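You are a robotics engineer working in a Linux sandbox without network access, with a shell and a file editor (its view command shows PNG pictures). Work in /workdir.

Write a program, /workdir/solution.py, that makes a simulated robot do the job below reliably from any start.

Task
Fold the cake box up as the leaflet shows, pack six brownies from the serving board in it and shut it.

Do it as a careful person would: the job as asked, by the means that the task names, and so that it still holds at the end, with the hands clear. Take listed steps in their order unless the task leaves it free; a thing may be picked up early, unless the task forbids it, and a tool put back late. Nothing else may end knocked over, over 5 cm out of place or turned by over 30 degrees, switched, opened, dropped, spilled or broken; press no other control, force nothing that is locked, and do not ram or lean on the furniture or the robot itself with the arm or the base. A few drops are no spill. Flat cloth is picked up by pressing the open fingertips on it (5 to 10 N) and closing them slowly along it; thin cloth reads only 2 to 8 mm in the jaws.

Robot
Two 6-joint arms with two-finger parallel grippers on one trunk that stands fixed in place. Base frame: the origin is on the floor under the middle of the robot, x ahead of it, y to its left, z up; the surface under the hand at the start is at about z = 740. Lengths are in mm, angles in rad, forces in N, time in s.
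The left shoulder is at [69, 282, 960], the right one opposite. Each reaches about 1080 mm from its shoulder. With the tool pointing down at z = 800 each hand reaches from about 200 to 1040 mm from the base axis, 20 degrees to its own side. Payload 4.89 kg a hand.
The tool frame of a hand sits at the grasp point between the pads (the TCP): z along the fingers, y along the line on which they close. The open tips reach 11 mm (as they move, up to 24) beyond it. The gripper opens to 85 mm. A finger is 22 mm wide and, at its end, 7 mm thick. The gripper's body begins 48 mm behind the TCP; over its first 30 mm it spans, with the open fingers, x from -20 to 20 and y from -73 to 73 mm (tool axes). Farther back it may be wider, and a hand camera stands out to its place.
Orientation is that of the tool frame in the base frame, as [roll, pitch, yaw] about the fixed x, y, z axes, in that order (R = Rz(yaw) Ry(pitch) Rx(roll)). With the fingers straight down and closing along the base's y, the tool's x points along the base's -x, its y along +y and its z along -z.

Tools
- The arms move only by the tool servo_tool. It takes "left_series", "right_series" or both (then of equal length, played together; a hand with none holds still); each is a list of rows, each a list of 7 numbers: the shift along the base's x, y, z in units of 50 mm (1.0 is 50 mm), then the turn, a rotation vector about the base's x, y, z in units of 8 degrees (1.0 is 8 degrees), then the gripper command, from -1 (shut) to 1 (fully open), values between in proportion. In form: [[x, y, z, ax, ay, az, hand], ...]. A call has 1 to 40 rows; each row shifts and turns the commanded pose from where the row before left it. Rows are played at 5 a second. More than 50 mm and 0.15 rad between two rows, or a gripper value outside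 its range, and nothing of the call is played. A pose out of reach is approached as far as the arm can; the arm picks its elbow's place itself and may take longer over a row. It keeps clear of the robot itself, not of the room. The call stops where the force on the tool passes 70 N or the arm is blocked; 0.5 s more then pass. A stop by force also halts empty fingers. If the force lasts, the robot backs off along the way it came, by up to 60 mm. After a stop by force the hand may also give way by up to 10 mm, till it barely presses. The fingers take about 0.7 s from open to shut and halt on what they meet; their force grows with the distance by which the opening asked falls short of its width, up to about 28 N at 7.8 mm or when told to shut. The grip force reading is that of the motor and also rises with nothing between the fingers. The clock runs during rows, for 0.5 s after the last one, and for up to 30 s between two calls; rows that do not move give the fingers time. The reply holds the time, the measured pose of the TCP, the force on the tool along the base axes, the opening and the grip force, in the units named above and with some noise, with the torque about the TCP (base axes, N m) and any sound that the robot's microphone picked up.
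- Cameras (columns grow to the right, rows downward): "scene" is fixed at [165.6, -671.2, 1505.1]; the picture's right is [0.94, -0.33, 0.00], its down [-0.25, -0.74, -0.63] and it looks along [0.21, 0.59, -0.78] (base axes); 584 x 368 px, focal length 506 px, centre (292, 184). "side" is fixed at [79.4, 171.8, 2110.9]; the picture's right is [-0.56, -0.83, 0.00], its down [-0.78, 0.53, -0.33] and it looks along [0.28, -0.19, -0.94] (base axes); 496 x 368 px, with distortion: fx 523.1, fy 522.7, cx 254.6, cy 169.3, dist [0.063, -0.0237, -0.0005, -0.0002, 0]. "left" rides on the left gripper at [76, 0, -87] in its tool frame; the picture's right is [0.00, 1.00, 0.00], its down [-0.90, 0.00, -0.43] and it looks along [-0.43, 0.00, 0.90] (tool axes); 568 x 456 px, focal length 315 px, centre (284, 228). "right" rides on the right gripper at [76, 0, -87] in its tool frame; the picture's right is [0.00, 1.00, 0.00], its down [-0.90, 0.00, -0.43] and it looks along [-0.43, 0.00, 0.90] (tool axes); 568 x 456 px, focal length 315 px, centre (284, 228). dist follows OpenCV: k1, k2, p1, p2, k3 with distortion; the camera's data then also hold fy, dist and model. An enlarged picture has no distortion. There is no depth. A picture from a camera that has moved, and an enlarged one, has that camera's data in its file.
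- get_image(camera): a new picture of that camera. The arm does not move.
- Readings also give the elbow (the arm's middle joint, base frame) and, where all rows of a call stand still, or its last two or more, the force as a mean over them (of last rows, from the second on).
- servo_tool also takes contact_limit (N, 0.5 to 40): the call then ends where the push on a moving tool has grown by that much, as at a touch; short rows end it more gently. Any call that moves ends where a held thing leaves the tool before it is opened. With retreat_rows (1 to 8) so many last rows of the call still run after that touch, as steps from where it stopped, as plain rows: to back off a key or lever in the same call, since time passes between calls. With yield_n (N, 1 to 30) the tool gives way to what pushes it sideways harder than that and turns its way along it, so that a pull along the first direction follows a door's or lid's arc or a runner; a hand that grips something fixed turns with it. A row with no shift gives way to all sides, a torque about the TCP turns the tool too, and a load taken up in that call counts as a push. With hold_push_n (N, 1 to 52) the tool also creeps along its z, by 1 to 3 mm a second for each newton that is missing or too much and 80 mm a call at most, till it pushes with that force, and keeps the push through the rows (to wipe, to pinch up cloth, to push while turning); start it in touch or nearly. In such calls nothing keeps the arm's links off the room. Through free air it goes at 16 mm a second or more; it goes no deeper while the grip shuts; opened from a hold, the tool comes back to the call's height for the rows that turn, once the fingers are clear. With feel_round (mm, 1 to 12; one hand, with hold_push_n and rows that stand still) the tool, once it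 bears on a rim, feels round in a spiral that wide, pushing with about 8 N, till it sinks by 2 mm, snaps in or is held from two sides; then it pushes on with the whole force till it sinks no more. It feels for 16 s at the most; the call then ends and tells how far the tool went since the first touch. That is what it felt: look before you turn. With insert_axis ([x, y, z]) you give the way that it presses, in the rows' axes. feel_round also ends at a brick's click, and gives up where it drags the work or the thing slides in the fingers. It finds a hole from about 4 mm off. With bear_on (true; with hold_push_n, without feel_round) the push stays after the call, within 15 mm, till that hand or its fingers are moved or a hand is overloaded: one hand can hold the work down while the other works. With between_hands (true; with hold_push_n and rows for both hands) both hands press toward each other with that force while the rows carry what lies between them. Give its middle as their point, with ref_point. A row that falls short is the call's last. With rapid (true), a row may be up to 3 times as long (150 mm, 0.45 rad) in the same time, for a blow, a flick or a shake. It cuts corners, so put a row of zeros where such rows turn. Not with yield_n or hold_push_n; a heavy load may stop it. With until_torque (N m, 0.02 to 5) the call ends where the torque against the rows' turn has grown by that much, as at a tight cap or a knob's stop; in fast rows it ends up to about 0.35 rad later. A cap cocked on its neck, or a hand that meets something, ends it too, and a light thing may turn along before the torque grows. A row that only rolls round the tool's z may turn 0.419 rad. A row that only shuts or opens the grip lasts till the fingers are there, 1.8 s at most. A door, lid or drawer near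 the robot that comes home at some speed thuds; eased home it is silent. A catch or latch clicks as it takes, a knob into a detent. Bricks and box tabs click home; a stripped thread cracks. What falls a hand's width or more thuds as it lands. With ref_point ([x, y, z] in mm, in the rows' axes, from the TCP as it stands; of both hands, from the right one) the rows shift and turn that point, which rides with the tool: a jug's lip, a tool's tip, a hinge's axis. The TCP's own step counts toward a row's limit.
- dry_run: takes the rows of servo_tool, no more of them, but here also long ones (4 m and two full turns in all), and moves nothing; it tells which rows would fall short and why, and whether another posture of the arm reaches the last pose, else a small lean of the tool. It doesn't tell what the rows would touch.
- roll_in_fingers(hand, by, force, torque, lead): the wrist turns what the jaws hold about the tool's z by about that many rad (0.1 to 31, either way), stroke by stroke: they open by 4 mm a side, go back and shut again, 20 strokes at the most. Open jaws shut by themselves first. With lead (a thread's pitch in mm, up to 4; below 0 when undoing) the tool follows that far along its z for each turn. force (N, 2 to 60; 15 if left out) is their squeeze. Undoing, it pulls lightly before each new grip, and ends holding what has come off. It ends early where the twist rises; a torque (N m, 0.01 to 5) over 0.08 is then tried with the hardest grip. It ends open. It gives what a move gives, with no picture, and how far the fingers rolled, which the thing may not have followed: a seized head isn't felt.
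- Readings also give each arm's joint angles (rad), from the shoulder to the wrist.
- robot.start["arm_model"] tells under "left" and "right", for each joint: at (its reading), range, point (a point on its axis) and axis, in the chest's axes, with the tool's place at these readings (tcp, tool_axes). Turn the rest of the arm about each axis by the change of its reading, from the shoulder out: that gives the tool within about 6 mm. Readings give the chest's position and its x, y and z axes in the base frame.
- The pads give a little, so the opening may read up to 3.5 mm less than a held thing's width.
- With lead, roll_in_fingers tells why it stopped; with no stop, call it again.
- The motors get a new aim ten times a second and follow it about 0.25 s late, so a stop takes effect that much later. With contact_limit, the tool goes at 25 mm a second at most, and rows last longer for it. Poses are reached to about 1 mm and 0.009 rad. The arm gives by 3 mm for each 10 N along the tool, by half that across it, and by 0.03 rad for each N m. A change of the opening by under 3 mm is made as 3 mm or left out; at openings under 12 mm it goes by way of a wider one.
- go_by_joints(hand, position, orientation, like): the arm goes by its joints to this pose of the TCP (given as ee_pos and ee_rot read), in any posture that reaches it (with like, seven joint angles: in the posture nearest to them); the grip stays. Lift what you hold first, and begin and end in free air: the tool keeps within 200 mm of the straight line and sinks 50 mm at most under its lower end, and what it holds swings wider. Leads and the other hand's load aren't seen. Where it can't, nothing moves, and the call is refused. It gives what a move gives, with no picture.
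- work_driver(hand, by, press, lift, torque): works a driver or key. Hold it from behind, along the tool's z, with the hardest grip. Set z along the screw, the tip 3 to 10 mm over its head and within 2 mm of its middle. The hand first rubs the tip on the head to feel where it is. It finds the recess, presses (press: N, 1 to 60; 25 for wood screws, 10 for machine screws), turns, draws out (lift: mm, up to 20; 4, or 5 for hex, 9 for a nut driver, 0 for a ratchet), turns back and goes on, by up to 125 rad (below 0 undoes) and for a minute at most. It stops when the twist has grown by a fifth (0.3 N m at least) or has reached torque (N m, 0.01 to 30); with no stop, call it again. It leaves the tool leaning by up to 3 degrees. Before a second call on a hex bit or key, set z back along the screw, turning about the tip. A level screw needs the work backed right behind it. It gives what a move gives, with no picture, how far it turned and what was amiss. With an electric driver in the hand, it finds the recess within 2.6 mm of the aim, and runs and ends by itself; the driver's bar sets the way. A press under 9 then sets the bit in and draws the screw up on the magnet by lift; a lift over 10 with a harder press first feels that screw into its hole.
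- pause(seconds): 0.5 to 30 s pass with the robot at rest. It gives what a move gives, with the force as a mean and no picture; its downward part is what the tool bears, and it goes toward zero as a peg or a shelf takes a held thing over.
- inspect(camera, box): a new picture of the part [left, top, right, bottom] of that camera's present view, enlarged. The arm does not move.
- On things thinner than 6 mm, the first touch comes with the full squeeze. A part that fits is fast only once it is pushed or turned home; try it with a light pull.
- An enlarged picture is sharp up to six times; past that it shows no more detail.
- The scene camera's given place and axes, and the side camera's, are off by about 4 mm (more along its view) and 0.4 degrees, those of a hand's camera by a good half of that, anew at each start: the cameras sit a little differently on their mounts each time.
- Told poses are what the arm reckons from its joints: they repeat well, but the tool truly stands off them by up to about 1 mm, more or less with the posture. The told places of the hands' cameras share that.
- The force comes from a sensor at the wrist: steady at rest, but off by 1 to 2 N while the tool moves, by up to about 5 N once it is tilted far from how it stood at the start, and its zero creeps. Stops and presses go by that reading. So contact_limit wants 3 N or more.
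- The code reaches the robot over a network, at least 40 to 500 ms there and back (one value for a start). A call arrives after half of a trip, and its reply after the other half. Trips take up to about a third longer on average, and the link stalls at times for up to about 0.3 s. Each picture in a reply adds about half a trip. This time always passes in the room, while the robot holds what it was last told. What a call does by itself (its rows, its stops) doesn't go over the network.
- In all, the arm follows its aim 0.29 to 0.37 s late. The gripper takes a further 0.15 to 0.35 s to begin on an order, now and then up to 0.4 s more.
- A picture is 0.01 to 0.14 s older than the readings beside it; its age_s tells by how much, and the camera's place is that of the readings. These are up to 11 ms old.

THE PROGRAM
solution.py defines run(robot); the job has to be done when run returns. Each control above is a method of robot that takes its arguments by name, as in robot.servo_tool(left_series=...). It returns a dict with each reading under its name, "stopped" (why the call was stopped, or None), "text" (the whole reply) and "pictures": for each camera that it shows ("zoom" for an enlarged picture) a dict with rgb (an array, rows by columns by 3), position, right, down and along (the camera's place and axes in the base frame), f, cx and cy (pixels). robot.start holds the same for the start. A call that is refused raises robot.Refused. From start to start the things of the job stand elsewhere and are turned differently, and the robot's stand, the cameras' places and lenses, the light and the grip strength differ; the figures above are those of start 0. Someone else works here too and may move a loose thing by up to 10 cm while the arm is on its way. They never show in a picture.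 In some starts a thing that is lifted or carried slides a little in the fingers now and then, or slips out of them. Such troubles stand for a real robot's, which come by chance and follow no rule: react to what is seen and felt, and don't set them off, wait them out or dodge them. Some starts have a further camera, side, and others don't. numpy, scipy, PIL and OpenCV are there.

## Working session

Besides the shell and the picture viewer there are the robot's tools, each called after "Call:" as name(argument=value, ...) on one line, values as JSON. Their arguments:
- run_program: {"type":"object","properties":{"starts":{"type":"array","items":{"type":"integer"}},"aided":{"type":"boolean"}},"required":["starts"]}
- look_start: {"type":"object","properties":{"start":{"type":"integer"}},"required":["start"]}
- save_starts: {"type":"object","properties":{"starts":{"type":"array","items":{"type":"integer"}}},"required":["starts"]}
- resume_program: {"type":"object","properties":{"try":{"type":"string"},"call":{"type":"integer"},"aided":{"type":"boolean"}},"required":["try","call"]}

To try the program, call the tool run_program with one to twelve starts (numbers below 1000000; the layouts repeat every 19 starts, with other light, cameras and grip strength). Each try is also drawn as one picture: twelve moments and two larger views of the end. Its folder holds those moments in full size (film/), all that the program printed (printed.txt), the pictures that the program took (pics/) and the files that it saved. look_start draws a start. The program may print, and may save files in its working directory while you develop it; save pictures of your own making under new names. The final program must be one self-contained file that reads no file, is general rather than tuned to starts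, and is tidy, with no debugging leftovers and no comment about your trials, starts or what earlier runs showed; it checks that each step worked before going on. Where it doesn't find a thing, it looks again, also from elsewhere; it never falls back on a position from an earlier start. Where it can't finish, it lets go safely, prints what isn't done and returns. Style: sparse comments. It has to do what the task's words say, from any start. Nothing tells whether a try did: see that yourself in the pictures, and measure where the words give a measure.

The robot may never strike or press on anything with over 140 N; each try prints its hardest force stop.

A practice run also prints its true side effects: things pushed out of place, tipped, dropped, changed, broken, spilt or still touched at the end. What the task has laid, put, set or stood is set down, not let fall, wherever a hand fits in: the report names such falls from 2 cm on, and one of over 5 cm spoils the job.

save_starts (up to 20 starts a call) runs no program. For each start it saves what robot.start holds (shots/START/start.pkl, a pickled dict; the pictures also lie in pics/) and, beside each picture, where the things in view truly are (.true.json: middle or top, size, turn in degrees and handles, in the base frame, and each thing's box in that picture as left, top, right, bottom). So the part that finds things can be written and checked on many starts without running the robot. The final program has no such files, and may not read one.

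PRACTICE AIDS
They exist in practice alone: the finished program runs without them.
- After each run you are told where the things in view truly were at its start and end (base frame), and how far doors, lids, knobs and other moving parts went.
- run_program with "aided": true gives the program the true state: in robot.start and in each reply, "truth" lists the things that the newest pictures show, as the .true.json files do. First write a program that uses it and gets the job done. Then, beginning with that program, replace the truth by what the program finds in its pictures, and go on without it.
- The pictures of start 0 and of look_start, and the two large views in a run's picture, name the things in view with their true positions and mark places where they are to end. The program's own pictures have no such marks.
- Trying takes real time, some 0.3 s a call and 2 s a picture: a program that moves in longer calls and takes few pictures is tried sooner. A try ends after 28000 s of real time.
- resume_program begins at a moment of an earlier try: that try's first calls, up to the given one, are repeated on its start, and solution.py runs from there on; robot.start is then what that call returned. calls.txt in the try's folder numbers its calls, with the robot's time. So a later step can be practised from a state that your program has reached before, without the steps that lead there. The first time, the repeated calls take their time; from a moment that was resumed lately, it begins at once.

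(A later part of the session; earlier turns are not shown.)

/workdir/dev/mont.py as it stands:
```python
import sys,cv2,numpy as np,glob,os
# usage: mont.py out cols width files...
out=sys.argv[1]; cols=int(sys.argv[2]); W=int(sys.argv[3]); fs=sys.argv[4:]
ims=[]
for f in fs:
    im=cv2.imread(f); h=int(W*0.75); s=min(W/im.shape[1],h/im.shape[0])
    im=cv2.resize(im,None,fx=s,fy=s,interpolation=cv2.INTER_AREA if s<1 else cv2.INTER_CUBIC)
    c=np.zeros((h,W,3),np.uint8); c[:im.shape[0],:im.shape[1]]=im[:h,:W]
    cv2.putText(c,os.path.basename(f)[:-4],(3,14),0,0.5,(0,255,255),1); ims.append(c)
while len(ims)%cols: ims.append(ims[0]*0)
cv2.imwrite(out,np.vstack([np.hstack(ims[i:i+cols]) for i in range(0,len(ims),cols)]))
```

Call:
run_program(starts=[362,363,364,365,366,367,368,369,370,371,372,373])

```text
start 362: the program ran to its end; ended at 365 s after 138 calls; force stops 0; side effects: none; picture: runs/216_start362/film.png
truly, at the start (base frame, mm): cake box middle [567.0, 21.0, 742.0], turned -50.0 degrees; brownie middle [810.0, 8.0, 759.0], turned -135.0 degrees; cake box inside top [569.0, 22.0, 743.0], turned -50.0 degrees; brownie middle [623.0, -212.0, 759.0], turned -129.0 degrees; brownie middle [854.0, 64.0, 759.0], turned -128.0 degrees; brownie middle [713.0, -99.0, 759.0], turned -126.0 degrees; brownie middle [765.0, -49.0, 759.0], turned -130.0 degrees; brownie middle [668.0, -156.0, 759.0], turned -133.0 degrees; cake box left back ear middle [584.0, 166.0, 742.0], turned to 0.0 degrees (shut 90.0, open 0.0); cake box left lid wing middle [670.0, 225.0, 741.0], turned to 0.0 degrees (shut 90.0, open 0.0); cake box left side middle [503.0, 99.0, 742.0], turned to -0.0 degrees (shut 90.0, open 0.0); cake box back wall middle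 [649.0, 89.0, 742.0], turned to -0.1 degrees (shut 90.0, open 0.0); cake box right front ear middle [549.0, -125.0, 742.0], turned to -0.0 degrees (shut 90.0, open 0.0); cake box lid middle [727.0, 153.0, 741.0], turned to 0.1 degrees (shut 90.0, open 0.0); cake box inner wall middle [450.0, -76.0, 742.0], turned to 0.0 degrees (shut 90.0, open 0.0); cake box wall top middle [468.0, -61.0, 742.0], turned to 0.0 degrees (shut 90.0, open 0.0)
truly, at the end (base frame, mm): cake box middle [594.0, 52.0, 742.0], turned -41.0 degrees; brownie middle [810.0, 8.0, 759.0], turned -135.0 degrees; cake box inside top [596.0, 53.0, 743.0], turned -41.0 degrees; brownie middle [623.0, -212.0, 759.0], turned -129.0 degrees; brownie middle [854.0, 64.0, 759.0], turned -128.0 degrees; brownie middle [713.0, -99.0, 759.0], turned -126.0 degrees; brownie middle [765.0, -49.0, 759.0], turned -130.0 degrees; brownie middle [668.0, -156.0, 759.0], turned -133.0 degrees; cake box right back ear middle [697.0, 74.0, 764.0], turned to 88.4 degrees (shut 90.0, open 0.0); cake box left back ear middle [602.0, 157.0, 764.0], turned to 85.3 degrees (shut 90.0, open 0.0); cake box back wall middle [664.0, 132.0, 742.0], turned to -0.0 degrees (shut 90.0, open 0.0); cake box right side middle [659.0, -4.0, 761.0], turned to 80.5 degrees (shut 90.0, open 0.0); cake box left side middle [530.0, 107.0, 761.0], turned to 79.9 degrees (shut 90.0, open 0.0); cake box front wall middle [525.0, -29.0, 742.0], turned to 0.1 degrees (shut 90.0, open 0.0); cake box left front ear middle [455.0, 32.0, 759.0], turned to -18.6 degrees (shut 90.0, open 0.0); cake box right front ear middle [599.0, -90.0, 759.0], turned to -28.0 degrees (shut 90.0, open 0.0)
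truly, parts that move: cake box left back ear turns from 90 (shut) to 0 (open) degrees: 0 at the start, -38 to 155.5 on the way, 85.3 at the end; cake box left lid wing turns from 90 (shut) to 0 (open) degrees: 0 at the start, 0 to 0 on the way, 0 at the end; cake box left side turns from 90 (shut) to 0 (open) degrees: -0 at the start, -0 to 149.1 on the way, 79.9 at the end; cake box back wall turns from 90 (shut) to 0 (open) degrees: -0.1 at the start, -0.1 to 0.5 on the way, -0 at the end; cake box right front ear turns from 90 (shut) to 0 (open) degrees: -0 at the start, -55.2 to -0 on the way, -28 at the end; cake box lid turns from 90 (shut) to 0 (open) degrees: 0.1 at the start, -0.4 to 0.1 on the way, -0 at the end; cake box inner wall turns from 90 (shut) to 0 (open) degrees: 0 at the start, 0 to 0 on the way, -0 at the end; cake box wall top turns from 90 (shut) to 0 (open) degrees: 0 at the start, 0 to 0 on the way, -0 at the end
Stopped, as an ear did not turn in. Not done: folding the ears, rolling the front wall, folding the back wall, folding the lid's wings and flap, pressing the tabs home, packing the brownies, shutting the box.

start 363: the program ran to its end; ended at 1005 s after 450 calls; force stops 0; side effects: none; picture: runs/216_start363/film.png
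truly, at the start (base frame, mm): cake box middle [568.0, 36.0, 741.0], turned 102.0 degrees; brownie middle [892.0, 58.0, 759.0], turned -134.0 degrees; cake box inside top [566.0, 36.0, 743.0], turned 102.0 degrees; brownie middle [791.0, -45.0, 759.0], turned -136.0 degrees; brownie middle [842.0, 7.0, 759.0], turned -141.0 degrees; brownie middle [734.0, -89.0, 759.0], turned -132.0 degrees; brownie middle [632.0, -191.0, 759.0], turned -135.0 degrees; brownie middle [683.0, -140.0, 759.0], turned -139.0 degrees; cake box right front ear middle [652.0, 157.0, 741.0], turned to 0.0 degrees (shut 90.0, open 0.0); cake box inner wall middle [716.0, 67.0, 741.0], turned to -0.0 degrees (shut 90.0, open 0.0); cake box wall top middle [694.0, 63.0, 741.0], turned to -0.0 degrees (shut 90.0, open 0.0); cake box front wall middle [672.0, 58.0, 741.0], turned to -0.0 degrees (shut 90.0, open 0.0); cake box right side middle [547.0, 136.0, 741.0], turned to 0.0 degrees (shut 90.0, open 0.0); cake box left side middle [588.0, -63.0, 741.0], turned to 0.0 degrees (shut 90.0, open 0.0); cake box left back ear middle [485.0, -84.0, 741.0], turned to 0.0 degrees (shut 90.0, open 0.0); cake box left front ear middle [693.0, -40.0, 741.0], turned to -0.0 degrees (shut 90.0, open 0.0)
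truly, at the end (base frame, mm): cake box middle [657.0, 98.0, 741.0], turned 134.0 degrees; brownie middle [647.0, 151.0, 754.0], turned -136.0 degrees; cake box inside top [656.0, 97.0, 743.0], turned 134.0 degrees; brownie middle [679.0, 119.0, 754.0], turned -136.0 degrees; brownie middle [711.0, 85.0, 754.0], turned -136.0 degrees; brownie middle [603.0, 108.0, 754.0], turned 134.0 degrees; brownie middle [633.0, 75.0, 754.0], turned -136.0 degrees; brownie middle [666.0, 41.0, 754.0], turned -136.0 degrees
truly, parts that move: cake box right front ear turns from 90 (shut) to 0 (open) degrees: 0 at the start, -65 to 156.8 on the way, 89.5 at the end; cake box inner wall turns from 90 (shut) to 0 (open) degrees: -0 at the start, -1.7 to 107.8 on the way, 87.3 at the end; cake box wall top turns from 90 (shut) to 0 (open) degrees: -0 at the start, -0 to 100.3 on the way, 91.6 at the end; cake box front wall turns from 90 (shut) to 0 (open) degrees: -0 at the start, -0 to 90.8 on the way, 89.2 at the end; cake box right side turns from 90 (shut) to 0 (open) degrees: 0 at the start, 0 to 156.7 on the way, 89.2 at the end; cake box left side turns from 90 (shut) to 0 (open) degrees: 0 at the start, 0 to 146.6 on the way, 89.1 at the end; cake box left back ear turns from 90 (shut) to 0 (open) degrees: 0 at the start, -28 to 154.5 on the way, 89.2 at the end; cake box left front ear turns from 90 (shut) to 0 (open) degrees: -0 at the start, -28 to 158.8 on the way, 89.5 at the end
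The box is folded, packed with six brownies and shut.

start 364: the program ran to its end; ended at 996 s after 440 calls; force stops 0; side effects: none; picture: runs/216_start364/film.png
truly, at the start (base frame, mm): cake box middle [659.0, 134.0, 741.0], turned 113.0 degrees; brownie middle [728.0, -92.0, 759.0], turned -136.0 degrees; cake box inside top [658.0, 133.0, 743.0], turned 113.0 degrees; brownie middle [671.0, -136.0, 759.0], turned -132.0 degrees; brownie middle [779.0, -40.0, 759.0], turned -141.0 degrees; brownie middle [569.0, -238.0, 759.0], turned -135.0 degrees; brownie middle [620.0, -187.0, 759.0], turned -139.0 degrees; brownie middle [830.0, 11.0, 759.0], turned -134.0 degrees; leaflet middle [879.0, -260.0, 873.0], turned -141.0 degrees; cake box right back ear middle [523.0, 186.0, 741.0], turned to 0.0 degrees (shut 90.0, open 0.0); cake box back wall middle [562.0, 93.0, 741.0], turned to -0.0 degrees (shut 90.0, open 0.0); cake box right side middle [620.0, 227.0, 741.0], turned to 0.0 degrees (shut 90.0, open 0.0); cake box right lid wing middle [430.0, 137.0, 741.0], turned to 0.0 degrees (shut 90.0, open 0.0); cake box lid middle [469.0, 53.0, 741.0], turned to 0.0 degrees (shut 90.0, open 0.0); serving board middle [701.0, -115.0, 744.0], turned -137.0 degrees; cake box left back ear middle [602.0, 0.0, 741.0], turned to 0.0 degrees (shut 90.0, open 0.0)
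truly, at the end (base frame, mm): cake box middle [649.0, 110.0, 741.0], turned 136.0 degrees; brownie middle [636.0, 163.0, 754.0], turned -134.0 degrees; cake box inside top [648.0, 109.0, 743.0], turned 136.0 degrees; brownie middle [669.0, 131.0, 754.0], turned -134.0 degrees; brownie middle [702.0, 100.0, 754.0], turned -134.0 degrees; brownie middle [595.0, 120.0, 754.0], turned -134.0 degrees; brownie middle [629.0, 89.0, 754.0], turned -134.0 degrees; brownie middle [662.0, 56.0, 754.0], turned -134.0 degrees; cake box right side middle [591.0, 167.0, 761.0], turned to 89.1 degrees (shut 90.0, open 0.0)
truly, parts that move: cake box right back ear turns from 90 (shut) to 0 (open) degrees: 0 at the start, -48.6 to 156.8 on the way, 89.2 at the end; cake box back wall turns from 90 (shut) to 0 (open) degrees: -0 at the start, -0.1 to 90.6 on the way, 86.8 at the end; cake box right side turns from 90 (shut) to 0 (open) degrees: 0 at the start, 0 to 151.8 on the way, 89.1 at the end; cake box right lid wing turns from 90 (shut) to 0 (open) degrees: 0 at the start, 0 to 172 on the way, 92.4 at the end; cake box lid turns from 90 (shut) to 0 (open) degrees: 0 at the start, -0.6 to 93.8 on the way, 93.8 at the end; cake box left back ear turns from 90 (shut) to 0 (open) degrees: 0 at the start, -27.2 to 155.7 on the way, 89.2 at the end; cake box lid flap turns from 90 (shut) to 0 (open) degrees: 0 at the start, 0 to 100.4 on the way, 85.5 at the end; cake box left lid wing turns from 90 (shut) to 0 (open) degrees: 0 at the start, 0 to 172 on the way, 92.4 at the end
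The box is folded, packed with six brownies and shut.

start 365: the program ran to its end; ended at 1024 s after 448 calls; force stops 0; side effects: none; picture: runs/216_start365/film.png
truly, at the start (base frame, mm): cake box middle [506.0, -78.0, 741.0], turned 174.0 degrees; brownie middle [724.0, 91.0, 759.0], turned -87.0 degrees; cake box inside top [506.0, -79.0, 743.0], turned 174.0 degrees; brownie middle [760.0, -195.0, 759.0], turned -81.0 degrees; brownie middle [735.0, 20.0, 759.0], turned -82.0 degrees; brownie middle [713.0, 162.0, 759.0], turned -80.0 degrees; brownie middle [738.0, -52.0, 759.0], turned -78.0 degrees; brownie middle [749.0, -124.0, 759.0], turned -85.0 degrees; cake box inner wall middle [521.0, 73.0, 741.0], turned to 0.0 degrees (shut 90.0, open 0.0); cake box wall top middle [519.0, 51.0, 741.0], turned to 0.0 degrees (shut 90.0, open 0.0); cake box left front ear middle [617.0, 19.0, 741.0], turned to 0.0 degrees (shut 90.0, open 0.0); cake box left lid wing middle [577.0, -295.0, 741.0], turned to 0.0 degrees (shut 90.0, open 0.0); cake box front wall middle [517.0, 28.0, 741.0], turned to -0.0 degrees (shut 90.0, open 0.0); cake box left back ear middle [596.0, -192.0, 741.0], turned to 0.0 degrees (shut 90.0, open 0.0); cake box lid middle [486.0, -284.0, 741.0], turned to 0.0 degrees (shut 90.0, open 0.0); cake box back wall middle [496.0, -183.0, 741.0], turned to -0.0 degrees (shut 90.0, open 0.0)
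truly, at the end (base frame, mm): cake box middle [545.0, -31.0, 741.0], turned -172.0 degrees; brownie middle [494.0, -8.0, 754.0], turned -81.0 degrees; cake box inside top [545.0, -32.0, 743.0], turned -172.0 degrees; brownie middle [540.0, -2.0, 754.0], turned -81.0 degrees; brownie middle [586.0, 5.0, 754.0], turned -81.0 degrees; brownie middle [503.0, -69.0, 754.0], turned -81.0 degrees; brownie middle [549.0, -61.0, 754.0], turned -171.0 degrees; brownie middle [595.0, -53.0, 754.0], turned -81.0 degrees; wafer roll middle [695.0, 485.0, 762.0], turned 0.0 degrees; cake box right back ear middle [498.0, -122.0, 761.0], turned to 89.2 degrees (shut 90.0, open 0.0); snowman head middle [753.0, 413.0, 767.0], turned -90.0 degrees; cake box back wall middle [558.0, -117.0, 761.0], turned to 86.8 degrees (shut 90.0, open 0.0); cake box wall top middle [532.0, 52.0, 780.0], turned to 91.8 degrees (shut 90.0, open 0.0); snowman body middle [753.0, 463.0, 766.0], turned -90.0 degrees; candy stick middle [753.0, 511.0, 776.0], turned -90.0 degrees; cake box front wall middle [532.0, 55.0, 761.0], turned to 89.2 degrees (shut 90.0, open 0.0)
truly, parts that move: cake box inner wall turns from 90 (shut) to 0 (open) degrees: 0 at the start, -2.2 to 110.7 on the way, 87.1 at the end; cake box wall top turns from 90 (shut) to 0 (open) degrees: 0 at the start, 0 to 105.5 on the way, 91.8 at the end; cake box left front ear turns from 90 (shut) to 0 (open) degrees: 0 at the start, -31.6 to 154.3 on the way, 89.5 at the end; cake box left lid wing turns from 90 (shut) to 0 (open) degrees: 0 at the start, 0 to 172 on the way, 92.8 at the end; cake box front wall turns from 90 (shut) to 0 (open) degrees: -0 at the start, -0 to 92.3 on the way, 89.2 at the end; cake box left back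 ear turns from 90 (shut) to 0 (open) degrees: 0 at the start, -31.6 to 152.3 on the way, 89.2 at the end; cake box lid turns from 90 (shut) to 0 (open) degrees: 0 at the start, -0.6 to 94.1 on the way, 94.1 at the end; cake box back wall turns from 90 (shut) to 0 (open) degrees: -0 at the start, -0.2 to 90.6 on the way, 86.8 at the end
The box is folded, packed with six brownies and shut.

start 366: the program ran to its end; ended at 1182 s after 486 calls; force stops 0; side effects: none; picture: runs/216_start366/film.png
truly, at the start (base frame, mm): cake box middle [694.0, 187.0, 741.0], turned 137.0 degrees; brownie middle [669.0, -123.0, 759.0], turned -137.0 degrees; cake box inside top [693.0, 186.0, 743.0], turned 137.0 degrees; brownie middle [821.0, 31.0, 759.0], turned -139.0 degrees; brownie middle [869.0, 84.0, 759.0], turned -132.0 degrees; brownie middle [620.0, -176.0, 759.0], turned -133.0 degrees; brownie middle [717.0, -69.0, 759.0], turned -130.0 degrees; brownie middle [772.0, -22.0, 759.0], turned -134.0 degrees; cake box right side middle [619.0, 256.0, 741.0], turned to 0.0 degrees (shut 90.0, open 0.0); cake box right back ear middle [548.0, 178.0, 741.0], turned to 0.0 degrees (shut 90.0, open 0.0); cake box right front ear middle [692.0, 335.0, 741.0], turned to 0.0 degrees (shut 90.0, open 0.0); cake box back wall middle [622.0, 109.0, 741.0], turned to -0.0 degrees (shut 90.0, open 0.0); cake box front wall middle [766.0, 266.0, 741.0], turned to -0.0 degrees (shut 90.0, open 0.0); cake box wall top middle [781.0, 283.0, 741.0], turned to 0.0 degrees (shut 90.0, open 0.0); cake box left side middle [769.0, 119.0, 741.0], turned to 0.0 degrees (shut 90.0, open 0.0); cake box inner wall middle [796.0, 299.0, 741.0], turned to 0.0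 degrees (shut 90.0, open 0.0)
truly, at the end (base frame, mm): cake box middle [643.0, 132.0, 741.0], turned 138.0 degrees; brownie middle [629.0, 186.0, 754.0], turned -132.0 degrees; cake box inside top [642.0, 131.0, 743.0], turned 138.0 degrees; brownie middle [663.0, 154.0, 754.0], turned -132.0 degrees; brownie middle [696.0, 123.0, 754.0], turned -133.0 degrees; brownie middle [587.0, 141.0, 754.0], turned -132.0 degrees; brownie middle [622.0, 108.0, 754.0], turned -132.0 degrees; brownie middle [655.0, 79.0, 754.0], turned -132.0 degrees; cake box right side middle [583.0, 187.0, 761.0], turned to 89.4 degrees (shut 90.0, open 0.0); cake box right front ear middle [657.0, 233.0, 761.0], turned to 89.5 degrees (shut 90.0, open 0.0); cake box right lid wing middle [584.0, 180.0, 764.0], turned to 93.0 degrees (shut 90.0, open 0.0)
truly, parts that move: cake box right side turns from 90 (shut) to 0 (open) degrees: 0 at the start, 0 to 149.5 on the way, 89.4 at the end; cake box right back ear turns from 90 (shut) to 0 (open) degrees: 0 at the start, -39.6 to 158 on the way, 89.2 at the end; cake box right front ear turns from 90 (shut) to 0 (open) degrees: 0 at the start, -39.6 to 157.7 on the way, 89.5 at the end; cake box back wall turns from 90 (shut) to 0 (open) degrees: -0 at the start, -0.1 to 90.6 on the way, 86.9 at the end; cake box front wall turns from 90 (shut) to 0 (open) degrees: -0 at the start, -0.1 to 91 on the way, 89.2 at the end; cake box wall top turns from 90 (shut) to 0 (open) degrees: 0 at the start, 0 to 103.3 on the way, 93.4 at the end; cake box left side turns from 90 (shut) to 0 (open) degrees: 0 at the start, 0 to 146.6 on the way, 89.4 at the end; cake box inner wall turns from 90 (shut) to 0 (open) degrees: 0 at the start, -2.7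 to 109.2 on the way, 85.6 at the end
The box is folded, packed with six brownies and shut.

start 367: the program ran to its end; ended at 1152 s after 492 calls; force stops 0; side effects: none; picture: runs/216_start367/film.png
truly, at the start (base frame, mm): cake box middle [414.0, 48.0, 741.0], turned 153.0 degrees; brownie middle [651.0, 30.0, 759.0], turned -86.0 degrees; cake box inside top [413.0, 46.0, 743.0], turned 153.0 degrees; brownie middle [644.0, 102.0, 759.0], turned -91.0 degrees; brownie middle [649.0, -42.0, 759.0], turned -82.0 degrees; brownie middle [636.0, 173.0, 759.0], turned -84.0 degrees; brownie middle [656.0, -114.0, 759.0], turned -89.0 degrees; brownie middle [664.0, -186.0, 759.0], turned -85.0 degrees; snowman head middle [653.0, 413.0, 767.0], turned -90.0 degrees; cake box inner wall middle [482.0, 183.0, 741.0], turned to 0.0 degrees (shut 90.0, open 0.0); cake box wall top middle [472.0, 163.0, 741.0], turned to 0.0 degrees (shut 90.0, open 0.0); cake box left front ear middle [552.0, 99.0, 741.0], turned to -0.0 degrees (shut 90.0, open 0.0); cake box left back ear middle [457.0, -92.0, 741.0], turned to 0.0 degrees (shut 90.0, open 0.0); snowman body middle [653.0, 463.0, 766.0], turned -90.0 degrees; cake box left lid wing middle [402.0, -181.0, 741.0], turned to 0.0 degrees (shut 90.0, open 0.0); fence panel middle [705.0, 438.0, 766.0], turned -90.0 degrees
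truly, at the end (base frame, mm): cake box middle [459.0, -6.0, 741.0], turned -175.0 degrees; brownie middle [410.0, 19.0, 754.0], turned -175.0 degrees; cake box inside top [459.0, -8.0, 743.0], turned -175.0 degrees; brownie middle [455.0, 23.0, 754.0], turned -85.0 degrees; brownie middle [502.0, 27.0, 754.0], turned -85.0 degrees; brownie middle [416.0, -42.0, 754.0], turned -85.0 degrees; brownie middle [462.0, -37.0, 754.0], turned -175.0 degrees; brownie middle [508.0, -33.0, 754.0], turned -85.0 degrees; snowman head middle [653.0, 413.0, 767.0], turned -90.0 degrees; wafer roll middle [595.0, 485.0, 762.0], turned 0.0 degrees; snowman body middle [653.0, 463.0, 766.0], turned -90.0 degrees; cake box wall top middle [452.0, 77.0, 780.0], turned to 91.3 degrees (shut 90.0, open 0.0); candy stick middle [653.0, 511.0, 776.0], turned -90.0 degrees; cake box back wall middle [467.0, -93.0, 761.0], turned to 86.8 degrees (shut 90.0, open 0.0); cake box right back ear middle [407.0, -94.0, 761.0], turned to 89.2 degrees (shut 90.0, open 0.0); cake box front wall middle [451.0, 81.0, 761.0], turned to 89.2 degrees (shut 90.0, open 0.0)
truly, parts that move: cake box inner wall turns from 90 (shut) to 0 (open) degrees: 0 at the start, -1.8 to 109.2 on the way, 87.6 at the end; cake box wall top turns from 90 (shut) to 0 (open) degrees: 0 at the start, 0 to 110.8 on the way, 91.3 at the end; cake box left front ear turns from 90 (shut) to 0 (open) degrees: -0 at the start, -39.1 to 153.7 on the way, 89.5 at the end; cake box left back ear turns from 90 (shut) to 0 (open) degrees: 0 at the start, -39 to 155.1 on the way, 89.2 at the end; cake box left lid wing turns from 90 (shut) to 0 (open) degrees: 0 at the start, 0 to 172 on the way, 93 at the end; cake box left side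 turns from 90 (shut) to 0 (open) degrees: 0 at the start, 0 to 149.4 on the way, 89.1 at the end; cake box front wall turns from 90 (shut) to 0 (open) degrees: -0 at the start, -0 to 91.2 on the way, 89.2 at the end; cake box right front ear turns from 90 (shut) to 0 (open) degrees: 0 at the start, -29.4 to 157.1 on the way, 89.5 at the end
The box is folded, packed with six brownies and shut.

start 368: the program ran to its end; ended at 1027 s after 440 calls; force stops 0; side effects: none; picture: runs/216_start368/film.png
truly, at the start (base frame, mm): cake box middle [604.0, 63.0, 742.0], turned -51.0 degrees; brownie middle [644.0, -217.0, 759.0], turned -133.0 degrees; cake box inside top [606.0, 64.0, 743.0], turned -51.0 degrees; brownie middle [599.0, -274.0, 759.0], turned -129.0 degrees; brownie middle [740.0, -110.0, 759.0], turned -130.0 degrees; brownie middle [830.0, 3.0, 759.0], turned -128.0 degrees; brownie middle [785.0, -54.0, 759.0], turned -135.0 degrees; brownie middle [689.0, -161.0, 759.0], turned -126.0 degrees; cake box left back ear middle [622.0, 208.0, 742.0], turned to 0.0 degrees (shut 90.0, open 0.0); cake box left lid wing middle [709.0, 267.0, 741.0], turned to 0.0 degrees (shut 90.0, open 0.0); cake box left side middle [540.0, 141.0, 742.0], turned to -0.0 degrees (shut 90.0, open 0.0); cake box back wall middle [687.0, 130.0, 742.0], turned to -0.1 degrees (shut 90.0, open 0.0); leaflet middle [821.0, -295.0, 873.0], turned -137.0 degrees; cake box lid middle [765.0, 194.0, 741.0], turned to 0.1 degrees (shut 90.0, open 0.0); cake box left front ear middle [457.0, 73.0, 742.0], turned to -0.0 degrees (shut 90.0, open 0.0); cake box right back ear middle [750.0, 52.0, 742.0], turned to 0.0 degrees (shut 90.0, open 0.0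)
truly, at the end (base frame, mm): cake box middle [567.0, -9.0, 741.0], turned -42.0 degrees; brownie middle [514.0, 2.0, 754.0], turned -132.0 degrees; cake box inside top [568.0, -8.0, 743.0], turned -42.0 degrees; brownie middle [548.0, -29.0, 754.0], turned -132.0 degrees; brownie middle [582.0, -60.0, 754.0], turned -132.0 degrees; brownie middle [555.0, 47.0, 754.0], turned -132.0 degrees; brownie middle [589.0, 17.0, 754.0], turned -132.0 degrees; brownie middle [622.0, -14.0, 754.0], turned -132.0 degrees; cake box right front ear middle [554.0, -109.0, 761.0], turned to 89.5 degrees (shut 90.0, open 0.0); cake box wall top middle [512.0, -71.0, 780.0], turned to 91.0 degrees (shut 90.0, open 0.0); cake box left back ear middle [579.0, 93.0, 761.0], turned to 89.2 degrees (shut 90.0, open 0.0); cake box front wall middle [509.0, -74.0, 761.0], turned to 89.2 degrees (shut 90.0, open 0.0); leaflet middle [821.0, -295.0, 873.0], turned -137.0 degrees; cake box inner wall middle [514.0, -68.0, 761.0], turned to 88.0 degrees (shut 90.0, open 0.0); cake box lid flap middle [517.0, -65.0, 763.0], turned to 85.2 degrees (shut 90.0, open 0.0)
truly, parts that move: cake box left back ear turns from 90 (shut) to 0 (open) degrees: 0 at the start, -34.4 to 159 on the way, 89.2 at the end; cake box left lid wing turns from 90 (shut) to 0 (open) degrees: 0 at the start, 0 to 172 on the way, 92.8 at the end; cake box left side turns from 90 (shut) to 0 (open) degrees: -0 at the start, -0 to 148.3 on the way, 89.2 at the end; cake box back wall turns from 90 (shut) to 0 (open) degrees: -0.1 at the start, -0.3 to 90.6 on the way, 86.8 at the end; cake box lid turns from 90 (shut) to 0 (open) degrees: 0.1 at the start, -0.8 to 94.1 on the way, 94.1 at the end; cake box left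 front ear turns from 90 (shut) to 0 (open) degrees: -0 at the start, -34.4 to 156 on the way, 89.5 at the end; cake box right back ear turns from 90 (shut) to 0 (open) degrees: 0 at the start, -64.1 to 156.1 on the way, 89.2 at the end; cake box right front ear turns from 90 (shut) to 0 (open) degrees: -0 at the start, -64.2 to 156.3 on the way, 89.5 at the end
The box is folded, packed with six brownies and shut.

start 369: the program ran to its end; ended at 979 s after 440 calls; force stops 0; side effects: none; picture: runs/216_start369/film.png
truly, at the start (base frame, mm): cake box middle [618.0, 30.0, 741.0], turned 125.0 degrees; brownie middle [895.0, 16.0, 759.0], turned -133.0 degrees; cake box inside top [616.0, 29.0, 743.0], turned 125.0 degrees; brownie middle [845.0, -36.0, 759.0], turned -140.0 degrees; brownie middle [739.0, -134.0, 759.0], turned -131.0 degrees; brownie middle [639.0, -238.0, 759.0], turned -134.0 degrees; brownie middle [795.0, -88.0, 759.0], turned -135.0 degrees; brownie middle [689.0, -186.0, 759.0], turned -138.0 degrees; cake box right front ear middle [649.0, 174.0, 741.0], turned to 0.0 degrees (shut 90.0, open 0.0); cake box inner wall middle [742.0, 116.0, 741.0], turned to 0.0 degrees (shut 90.0, open 0.0); cake box wall top middle [724.0, 103.0, 741.0], turned to 0.0 degrees (shut 90.0, open 0.0); cake box front wall middle [705.0, 90.0, 741.0], turned to -0.0 degrees (shut 90.0, open 0.0); cake box right side middle [560.0, 113.0, 741.0], turned to 0.0 degrees (shut 90.0, open 0.0); leaflet middle [885.0, -269.0, 873.0], turned -134.0 degrees; cake box left front ear middle [763.0, 7.0, 741.0], turned to 0.0 degrees (shut 90.0, open 0.0); cake box right back ear middle [473.0, 53.0, 741.0], turned to 0.0 degrees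 (shut 90.0, open 0.0)
truly, at the end (base frame, mm): cake box middle [683.0, 83.0, 741.0], turned 137.0 degrees; brownie middle [670.0, 135.0, 754.0], turned -134.0 degrees; cake box inside top [682.0, 82.0, 743.0], turned 137.0 degrees; brownie middle [703.0, 105.0, 754.0], turned -134.0 degrees; brownie middle [736.0, 73.0, 754.0], turned -133.0 degrees; brownie middle [628.0, 93.0, 754.0], turned -133.0 degrees; brownie middle [661.0, 63.0, 754.0], turned -133.0 degrees; brownie middle [696.0, 31.0, 754.0], turned -133.0 degrees
truly, parts that move: cake box right front ear turns from 90 (shut) to 0 (open) degrees: 0 at the start, -34.5 to 158.2 on the way, 89.5 at the end; cake box inner wall turns from 90 (shut) to 0 (open) degrees: 0 at the start, -2.5 to 105 on the way, 87 at the end; cake box wall top turns from 90 (shut) to 0 (open) degrees: 0 at the start, 0 to 101.2 on the way, 92 at the end; cake box front wall turns from 90 (shut) to 0 (open) degrees: -0 at the start, -0.1 to 91.9 on the way, 89.2 at the end; cake box right side turns from 90 (shut) to 0 (open) degrees: 0 at the start, 0 to 148.3 on the way, 89.2 at the end; cake box left front ear turns from 90 (shut) to 0 (open) degrees: 0 at the start, -31.6 to 154.6 on the way, 89.5 at the end; cake box right back ear turns from 90 (shut) to 0 (open) degrees: 0 at the start, -34.5 to 157.1 on the way, 89.2 at the end; cake box left back ear turns from 90 (shut) to 0 (open) degrees: 0 at the start, -31.5 to 152 on the way, 89.2 at the end
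The box is folded, packed with six brownies and shut.

start 370: the program ran to its end; ended at 1091 s after 432 calls; force stops 0; side effects: none; picture: runs/216_start370/film.png
truly, at the start (base frame, mm): cake box middle [500.0, 1.0, 741.0], turned 141.0 degrees; brownie middle [531.0, -291.0, 759.0], turned -136.0 degrees; cake box inside top [499.0, 0.0, 743.0], turned 141.0 degrees; brownie middle [692.0, -147.0, 759.0], turned -137.0 degrees; brownie middle [583.0, -240.0, 759.0], turned -140.0 degrees; brownie middle [796.0, -47.0, 759.0], turned -135.0 degrees; brownie middle [744.0, -97.0, 759.0], turned -142.0 degrees; brownie middle [634.0, -190.0, 759.0], turned -133.0 degrees; cake box left lid wing middle [438.0, -219.0, 741.0], turned to 0.0 degrees (shut 90.0, open 0.0); cake box left back ear middle [511.0, -144.0, 741.0], turned to 0.0 degrees (shut 90.0, open 0.0); leaflet middle [807.0, -335.0, 873.0], turned -140.0 degrees; cake box lid flap middle [308.0, -234.0, 741.0], turned to 0.0 degrees (shut 90.0, open 0.0); cake box right front ear middle [490.0, 148.0, 741.0], turned to 0.0 degrees (shut 90.0, open 0.0); serving board middle [665.0, -170.0, 744.0], turned -138.0 degrees; cake box lid middle [369.0, -159.0, 741.0], turned to 0.0 degrees (shut 90.0, open 0.0); cake box inner wall middle [596.0, 119.0, 741.0], turned to 0.0 degrees (shut 90.0, open 0.0)
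truly, at the end (base frame, mm): cake box middle [666.0, 94.0, 741.0], turned 133.0 degrees; brownie middle [655.0, 146.0, 754.0], turned -136.0 degrees; cake box inside top [664.0, 92.0, 743.0], turned 133.0 degrees; brownie middle [687.0, 116.0, 754.0], turned -137.0 degrees; brownie middle [719.0, 79.0, 754.0], turned -137.0 degrees; brownie middle [611.0, 106.0, 754.0], turned -137.0 degrees; brownie middle [642.0, 72.0, 754.0], turned -137.0 degrees; brownie middle [675.0, 37.0, 754.0], turned -136.0 degrees; leaflet middle [807.0, -335.0, 873.0], turned -140.0 degrees; serving board middle [665.0, -170.0, 744.0], turned -138.0 degrees
truly, parts that move: cake box left lid wing turns from 90 (shut) to 0 (open) degrees: 0 at the start, 0 to 172 on the way, 93.2 at the end; cake box left back ear turns from 90 (shut) to 0 (open) degrees: 0 at the start, -27.4 to 155 on the way, 89.3 at the end; cake box lid flap turns from 90 (shut) to 0 (open) degrees: 0 at the start, 0 to 101.1 on the way, 85 at the end; cake box right front ear turns from 90 (shut) to 0 (open) degrees: 0 at the start, -55.3 to 158.5 on the way, 89.5 at the end; cake box lid turns from 90 (shut) to 0 (open) degrees: 0 at the start, -0.6 to 94.4 on the way, 94.4 at the end; cake box inner wall turns from 90 (shut) to 0 (open) degrees: 0 at the start, -2.1 to 109 on the way, 88.5 at the end; cake box back wall turns from 90 (shut) to 0 (open) degrees: -0 at the start, -0.2 to 90.6 on the way, 86.9 at the end; cake box left side turns from 90 (shut) to 0 (open) degrees: 0 at the start, 0 to 146.1 on the way, 89.2 at the end
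The box is folded, packed with six brownies and shut.

start 371: the program ran to its end; ended at 1024 s after 429 calls; force stops 0; side effects: none; picture: runs/216_start371/film.png
truly, at the start (base frame, mm): cake box middle [617.0, 173.0, 742.0], turned -67.0 degrees; brownie middle [739.0, 24.0, 759.0], turned 43.0 degrees; cake box inside top [619.0, 173.0, 743.0], turned -67.0 degrees; brownie middle [788.0, 77.0, 759.0], turned 47.0 degrees; brownie middle [690.0, -28.0, 759.0], turned 50.0 degrees; brownie middle [635.0, -75.0, 759.0], turned 46.0 degrees; brownie middle [536.0, -180.0, 759.0], turned 48.0 degrees; brownie middle [585.0, -127.0, 759.0], turned 41.0 degrees; cake box left back ear middle [675.0, 307.0, 742.0], turned to 0.0 degrees (shut 90.0, open 0.0); cake box left lid wing middle [775.0, 339.0, 741.0], turned to 0.0 degrees (shut 90.0, open 0.0); cake box back wall middle [715.0, 214.0, 742.0], turned to -0.1 degrees (shut 90.0, open 0.0); cake box lid middle [808.0, 253.0, 741.0], turned to 0.1 degrees (shut 90.0, open 0.0); cake box left side middle [578.0, 266.0, 742.0], turned to -0.0 degrees (shut 90.0, open 0.0); cake box right lid wing middle [846.0, 170.0, 741.0], turned to 0.0 degrees (shut 90.0, open 0.0); cake box right back ear middle [754.0, 121.0, 742.0], turned to 0.0 degrees (shut 90.0, open 0.0); cake box lid flap middle [897.0, 291.0, 741.0], turned to 0.0 degrees (shut 90.0, open 0.0)
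truly, at the end (base frame, mm): cake box middle [526.0, 88.0, 741.0], turned -47.0 degrees; brownie middle [472.0, 102.0, 754.0], turned 43.0 degrees; cake box inside top [527.0, 89.0, 743.0], turned -47.0 degrees; brownie middle [504.0, 68.0, 754.0], turned 43.0 degrees; brownie middle [535.0, 35.0, 754.0], turned 43.0 degrees; brownie middle [517.0, 143.0, 754.0], turned 43.0 degrees; brownie middle [548.0, 109.0, 754.0], turned 43.0 degrees; brownie middle [579.0, 77.0, 754.0], turned 42.0 degrees; cake box left back ear middle [547.0, 189.0, 761.0], turned to 89.2 degrees (shut 90.0, open 0.0); cake box left lid wing middle [478.0, 148.0, 764.0], turned to 93.0 degrees (shut 90.0, open 0.0); cake box left side middle [471.0, 149.0, 761.0], turned to 89.2 degrees (shut 90.0, open 0.0); leaflet middle [760.0, -199.0, 873.0], turned -136.0 degrees; cake box back wall middle [591.0, 148.0, 761.0], turned to 86.8 degrees (shut 90.0, open 0.0); cake box lid middle [531.0, 93.0, 779.0], turned to 94.2 degrees (shut 90.0, open 0.0); cake box right front ear middle [504.0, -10.0, 761.0], turned to 89.5 degrees (shut 90.0, open 0.0)
truly, parts that move: cake box left back ear turns from 90 (shut) to 0 (open) degrees: 0 at the start, -61.4 to 157.5 on the way, 89.2 at the end; cake box left lid wing turns from 90 (shut) to 0 (open) degrees: 0 at the start, 0 to 172 on the way, 93 at the end; cake box back wall turns from 90 (shut) to 0 (open) degrees: -0.1 at the start, -0.5 to 90.6 on the way, 86.8 at the end; cake box lid turns from 90 (shut) to 0 (open) degrees: 0.1 at the start, -1.1 to 94.2 on the way, 94.2 at the end; cake box left side turns from 90 (shut) to 0 (open) degrees: -0 at the start, -0 to 155.5 on the way, 89.2 at the end; cake box right lid wing turns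 from 90 (shut) to 0 (open) degrees: 0 at the start, 0 to 172 on the way, 92.7 at the end; cake box right back ear turns from 90 (shut) to 0 (open) degrees: 0 at the start, -51 to 155.6 on the way, 89.2 at the end; cake box lid flap turns from 90 (shut) to 0 (open) degrees: 0 at the start, 0 to 129 on the way, 85.1 at the end
The box is folded, packed with six brownies and shut.

start 372: the program ran to its end; ended at 613 s after 218 calls; force stops 1, the hardest at 70 N; side effects: none; picture: runs/216_start372/film.png
truly, at the start (base frame, mm): cake box middle [423.0, -108.0, 741.0], turned -147.0 degrees; brownie middle [634.0, 180.0, 759.0], turned -83.0 degrees; cake box inside top [424.0, -109.0, 743.0], turned -147.0 degrees; brownie middle [664.0, -178.0, 759.0], turned -84.0 degrees; brownie middle [648.0, -35.0, 759.0], turned -81.0 degrees; brownie middle [649.0, 37.0, 759.0], turned -85.0 degrees; brownie middle [656.0, -107.0, 759.0], turned -88.0 degrees; brownie middle [642.0, 109.0, 759.0], turned -90.0 degrees; cake box lid flap middle [590.0, -361.0, 741.0], turned to 0.0 degrees (shut 90.0, open 0.0); cake box left lid wing middle [615.0, -233.0, 741.0], turned to 0.0 degrees (shut 90.0, open 0.0); cake box lid middle [537.0, -281.0, 741.0], turned to 0.0 degrees (shut 90.0, open 0.0); snowman head middle [653.0, 413.0, 767.0], turned -90.0 degrees; cake box right lid wing middle [462.0, -334.0, 741.0], turned to 0.0 degrees (shut 90.0, open 0.0); cake box left front ear middle [448.0, 37.0, 741.0], turned to 0.0 degrees (shut 90.0, open 0.0); cake box left back ear middle [565.0, -140.0, 741.0], turned to 0.0 degrees (shut 90.0, open 0.0); serving board middle [651.0, 1.0, 744.0], turned -86.0 degrees
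truly, at the end (base frame, mm): cake box middle [454.0, -2.0, 741.0], turned -173.0 degrees; brownie middle [634.0, 180.0, 759.0], turned -83.0 degrees; cake box inside top [455.0, -4.0, 743.0], turned -173.0 degrees; brownie middle [664.0, -178.0, 759.0], turned -84.0 degrees; brownie middle [648.0, -35.0, 759.0], turned -81.0 degrees; brownie middle [649.0, 37.0, 759.0], turned -85.0 degrees; brownie middle [656.0, -107.0, 759.0], turned -88.0 degrees; brownie middle [642.0, 109.0, 759.0], turned -90.0 degrees; cake box lid flap middle [488.0, -275.0, 850.0], turned to 0.3 degrees (shut 90.0, open 0.0); cake box lid middle [477.0, -192.0, 802.0], turned to -1.3 degrees (shut 90.0, open 0.0); cake box left lid wing middle [552.0, -178.0, 816.0], turned to 94.1 degrees (shut 90.0, open 0.0); cake box right lid wing middle [387.0, -205.0, 804.0], turned to 3.5 degrees (shut 90.0, open 0.0); cake box back wall middle [467.0, -105.0, 752.0], turned to 31.1 degrees (shut 90.0, open 0.0); cake box right back ear middle [405.0, -95.0, 761.0], turned to 82.1 degrees (shut 90.0, open 0.0); cake box left back ear middle [524.0, -81.0, 761.0], turned to 83.1 degrees (shut 90.0, open 0.0); cake box right side middle [373.0, -12.0, 761.0], turned to 88.9 degrees (shut 90.0, open 0.0)
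truly, parts that move: cake box lid flap turns from 90 (shut) to 0 (open) degrees: 0 at the start, 0 to 0.3 on the way, 0.3 at the end; cake box left lid wing turns from 90 (shut) to 0 (open) degrees: 0 at the start, 0 to 172 on the way, 94.1 at the end; cake box lid turns from 90 (shut) to 0 (open) degrees: 0 at the start, -1.3 to 0.8 on the way, -1.3 at the end; cake box right lid wing turns from 90 (shut) to 0 (open) degrees: 0 at the start, 0 to 3.6 on the way, 3.5 at the end; cake box left front ear turns from 90 (shut) to 0 (open) degrees: 0 at the start, -43.4 to 153.7 on the way, 89.5 at the end; cake box left back ear turns from 90 (shut) to 0 (open) degrees: 0 at the start, -43.4 to 159.5 on the way, 83.1 at the end; cake box back wall turns from 90 (shut) to 0 (open) degrees: -0 at the start, -0.3 to 89.2 on the way, 31.1 at the end; cake box right back ear turns from 90 (shut) to 0 (open) degrees: 0 at the start, -29.7 to 155.4 on the way, 82.1 at the end
Stopped, as the right hand was stopped: stopped in row 6 (right hand): the force on the tool passed its limit at 70 N (the readings are from after the stop); the commanded pose is now the measured one. Not done: folding the lid's wings and flap, pressing the tabs home, packing the brownies, shutting the box.

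start 373: the program ran to its end; ended at 1028 s after 431 calls; force stops 0; side effects: none; picture: runs/216_start373/film.png
truly, at the start (base frame, mm): cake box middle [529.0, -12.0, 741.0], turned 113.0 degrees; brownie middle [822.0, 1.0, 759.0], turned -129.0 degrees; cake box inside top [528.0, -13.0, 743.0], turned 113.0 degrees; brownie middle [677.0, -160.0, 759.0], turned -127.0 degrees; brownie middle [776.0, -55.0, 759.0], turned -136.0 degrees; brownie middle [730.0, -110.0, 759.0], turned -131.0 degrees; brownie middle [585.0, -270.0, 759.0], turned -130.0 degrees; brownie middle [631.0, -215.0, 759.0], turned -134.0 degrees; cake box right front ear middle [589.0, 123.0, 741.0], turned to 0.0 degrees (shut 90.0, open 0.0); leaflet middle [798.0, -289.0, 873.0], turned -138.0 degrees; cake box right side middle [490.0, 81.0, 741.0], turned to 0.0 degrees (shut 90.0, open 0.0); cake box front wall middle [627.0, 29.0, 741.0], turned to -0.0 degrees (shut 90.0, open 0.0); cake box wall top middle [648.0, 38.0, 741.0], turned to 0.0 degrees (shut 90.0, open 0.0); cake box inner wall middle [669.0, 47.0, 741.0], turned to 0.0 degrees (shut 90.0, open 0.0); cake box right back ear middle [393.0, 40.0, 741.0], turned to 0.0 degrees (shut 90.0, open 0.0); cake box back wall middle [431.0, -53.0, 741.0], turned to -0.0 degrees (shut 90.0, open 0.0)
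truly, at the end (base frame, mm): cake box middle [663.0, 111.0, 741.0], turned 139.0 degrees; brownie middle [648.0, 164.0, 754.0], turned -131.0 degrees; cake box inside top [662.0, 109.0, 743.0], turned 139.0 degrees; brownie middle [683.0, 133.0, 754.0], turned -131.0 degrees; brownie middle [717.0, 104.0, 754.0], turned -131.0 degrees; brownie middle [608.0, 118.0, 754.0], turned -131.0 degrees; brownie middle [642.0, 87.0, 754.0], turned -131.0 degrees; brownie middle [679.0, 57.0, 754.0], turned -131.0 degrees; leaflet middle [798.0, -289.0, 873.0], turned -138.0 degrees
truly, parts that move: cake box right front ear turns from 90 (shut) to 0 (open) degrees: 0 at the start, -55.9 to 158.1 on the way, 89.5 at the end; cake box right side turns from 90 (shut) to 0 (open) degrees: 0 at the start, 0 to 153.9 on the way, 89.3 at the end; cake box front wall turns from 90 (shut) to 0 (open) degrees: -0 at the start, -0.1 to 90.4 on the way, 89.2 at the end; cake box wall top turns from 90 (shut) to 0 (open) degrees: 0 at the start, 0 to 105.9 on the way, 91 at the end; cake box inner wall turns from 90 (shut) to 0 (open) degrees: 0 at the start, -2.1 to 109.2 on the way, 88 at the end; cake box right back ear turns from 90 (shut) to 0 (open) degrees: 0 at the start, -55.9 to 157.4 on the way, 89.3 at the end; cake box back wall turns from 90 (shut) to 0 (open) degrees: -0 at the start, -0.2 to 90.6 on the way, 86.9 at the end; cake box left back ear turns from 90 (shut) to 0 (open) degrees: 0 at the start, -26.8 to 151.1 on the way, 89.3 at the end
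The box is folded, packed with six brownies and shut.
```

```bash
cd /workdir && ls runs/216_start362/pics/*.png | tail -6 | xargs -n1 basename | tr '\n' ' '; echo; tail -12 runs/216_start372/calls.txt | tr '\n' ';'; python - <<'E'
import cv2,glob
fs=sorted(glob.glob('/workdir/runs/216_start362/pics/*.png'))[-3:]
for i,f in enumerate(fs):
    im=cv2.imread(f); cv2.imwrite('/tmp/e_%d.png'%i,cv2.resize(im[:330,40:500],None,fx=2,fy=2,interpolation=cv2.INTER_CUBIC))
E
python dev/mont.py /tmp/m.png 2 800 /tmp/e_0.png /tmp/e_2.png
```

```text
104_right.png 127_right.png 137_left.png 149_left.png 161_left.png 167_left.png 
207 579.4 s servo_tool;208 583.1 s servo_tool;209 585.1 s servo_tool;210 586.5 s pause;211 588.2 s servo_tool;212 589.7 s pause;213 594.6 s servo_tool;214 596.5 s servo_tool;215 599.5 s servo_tool;216 604.8 s servo_tool;217 607.5 s servo_tool;218 612.9 s servo_tool;
```

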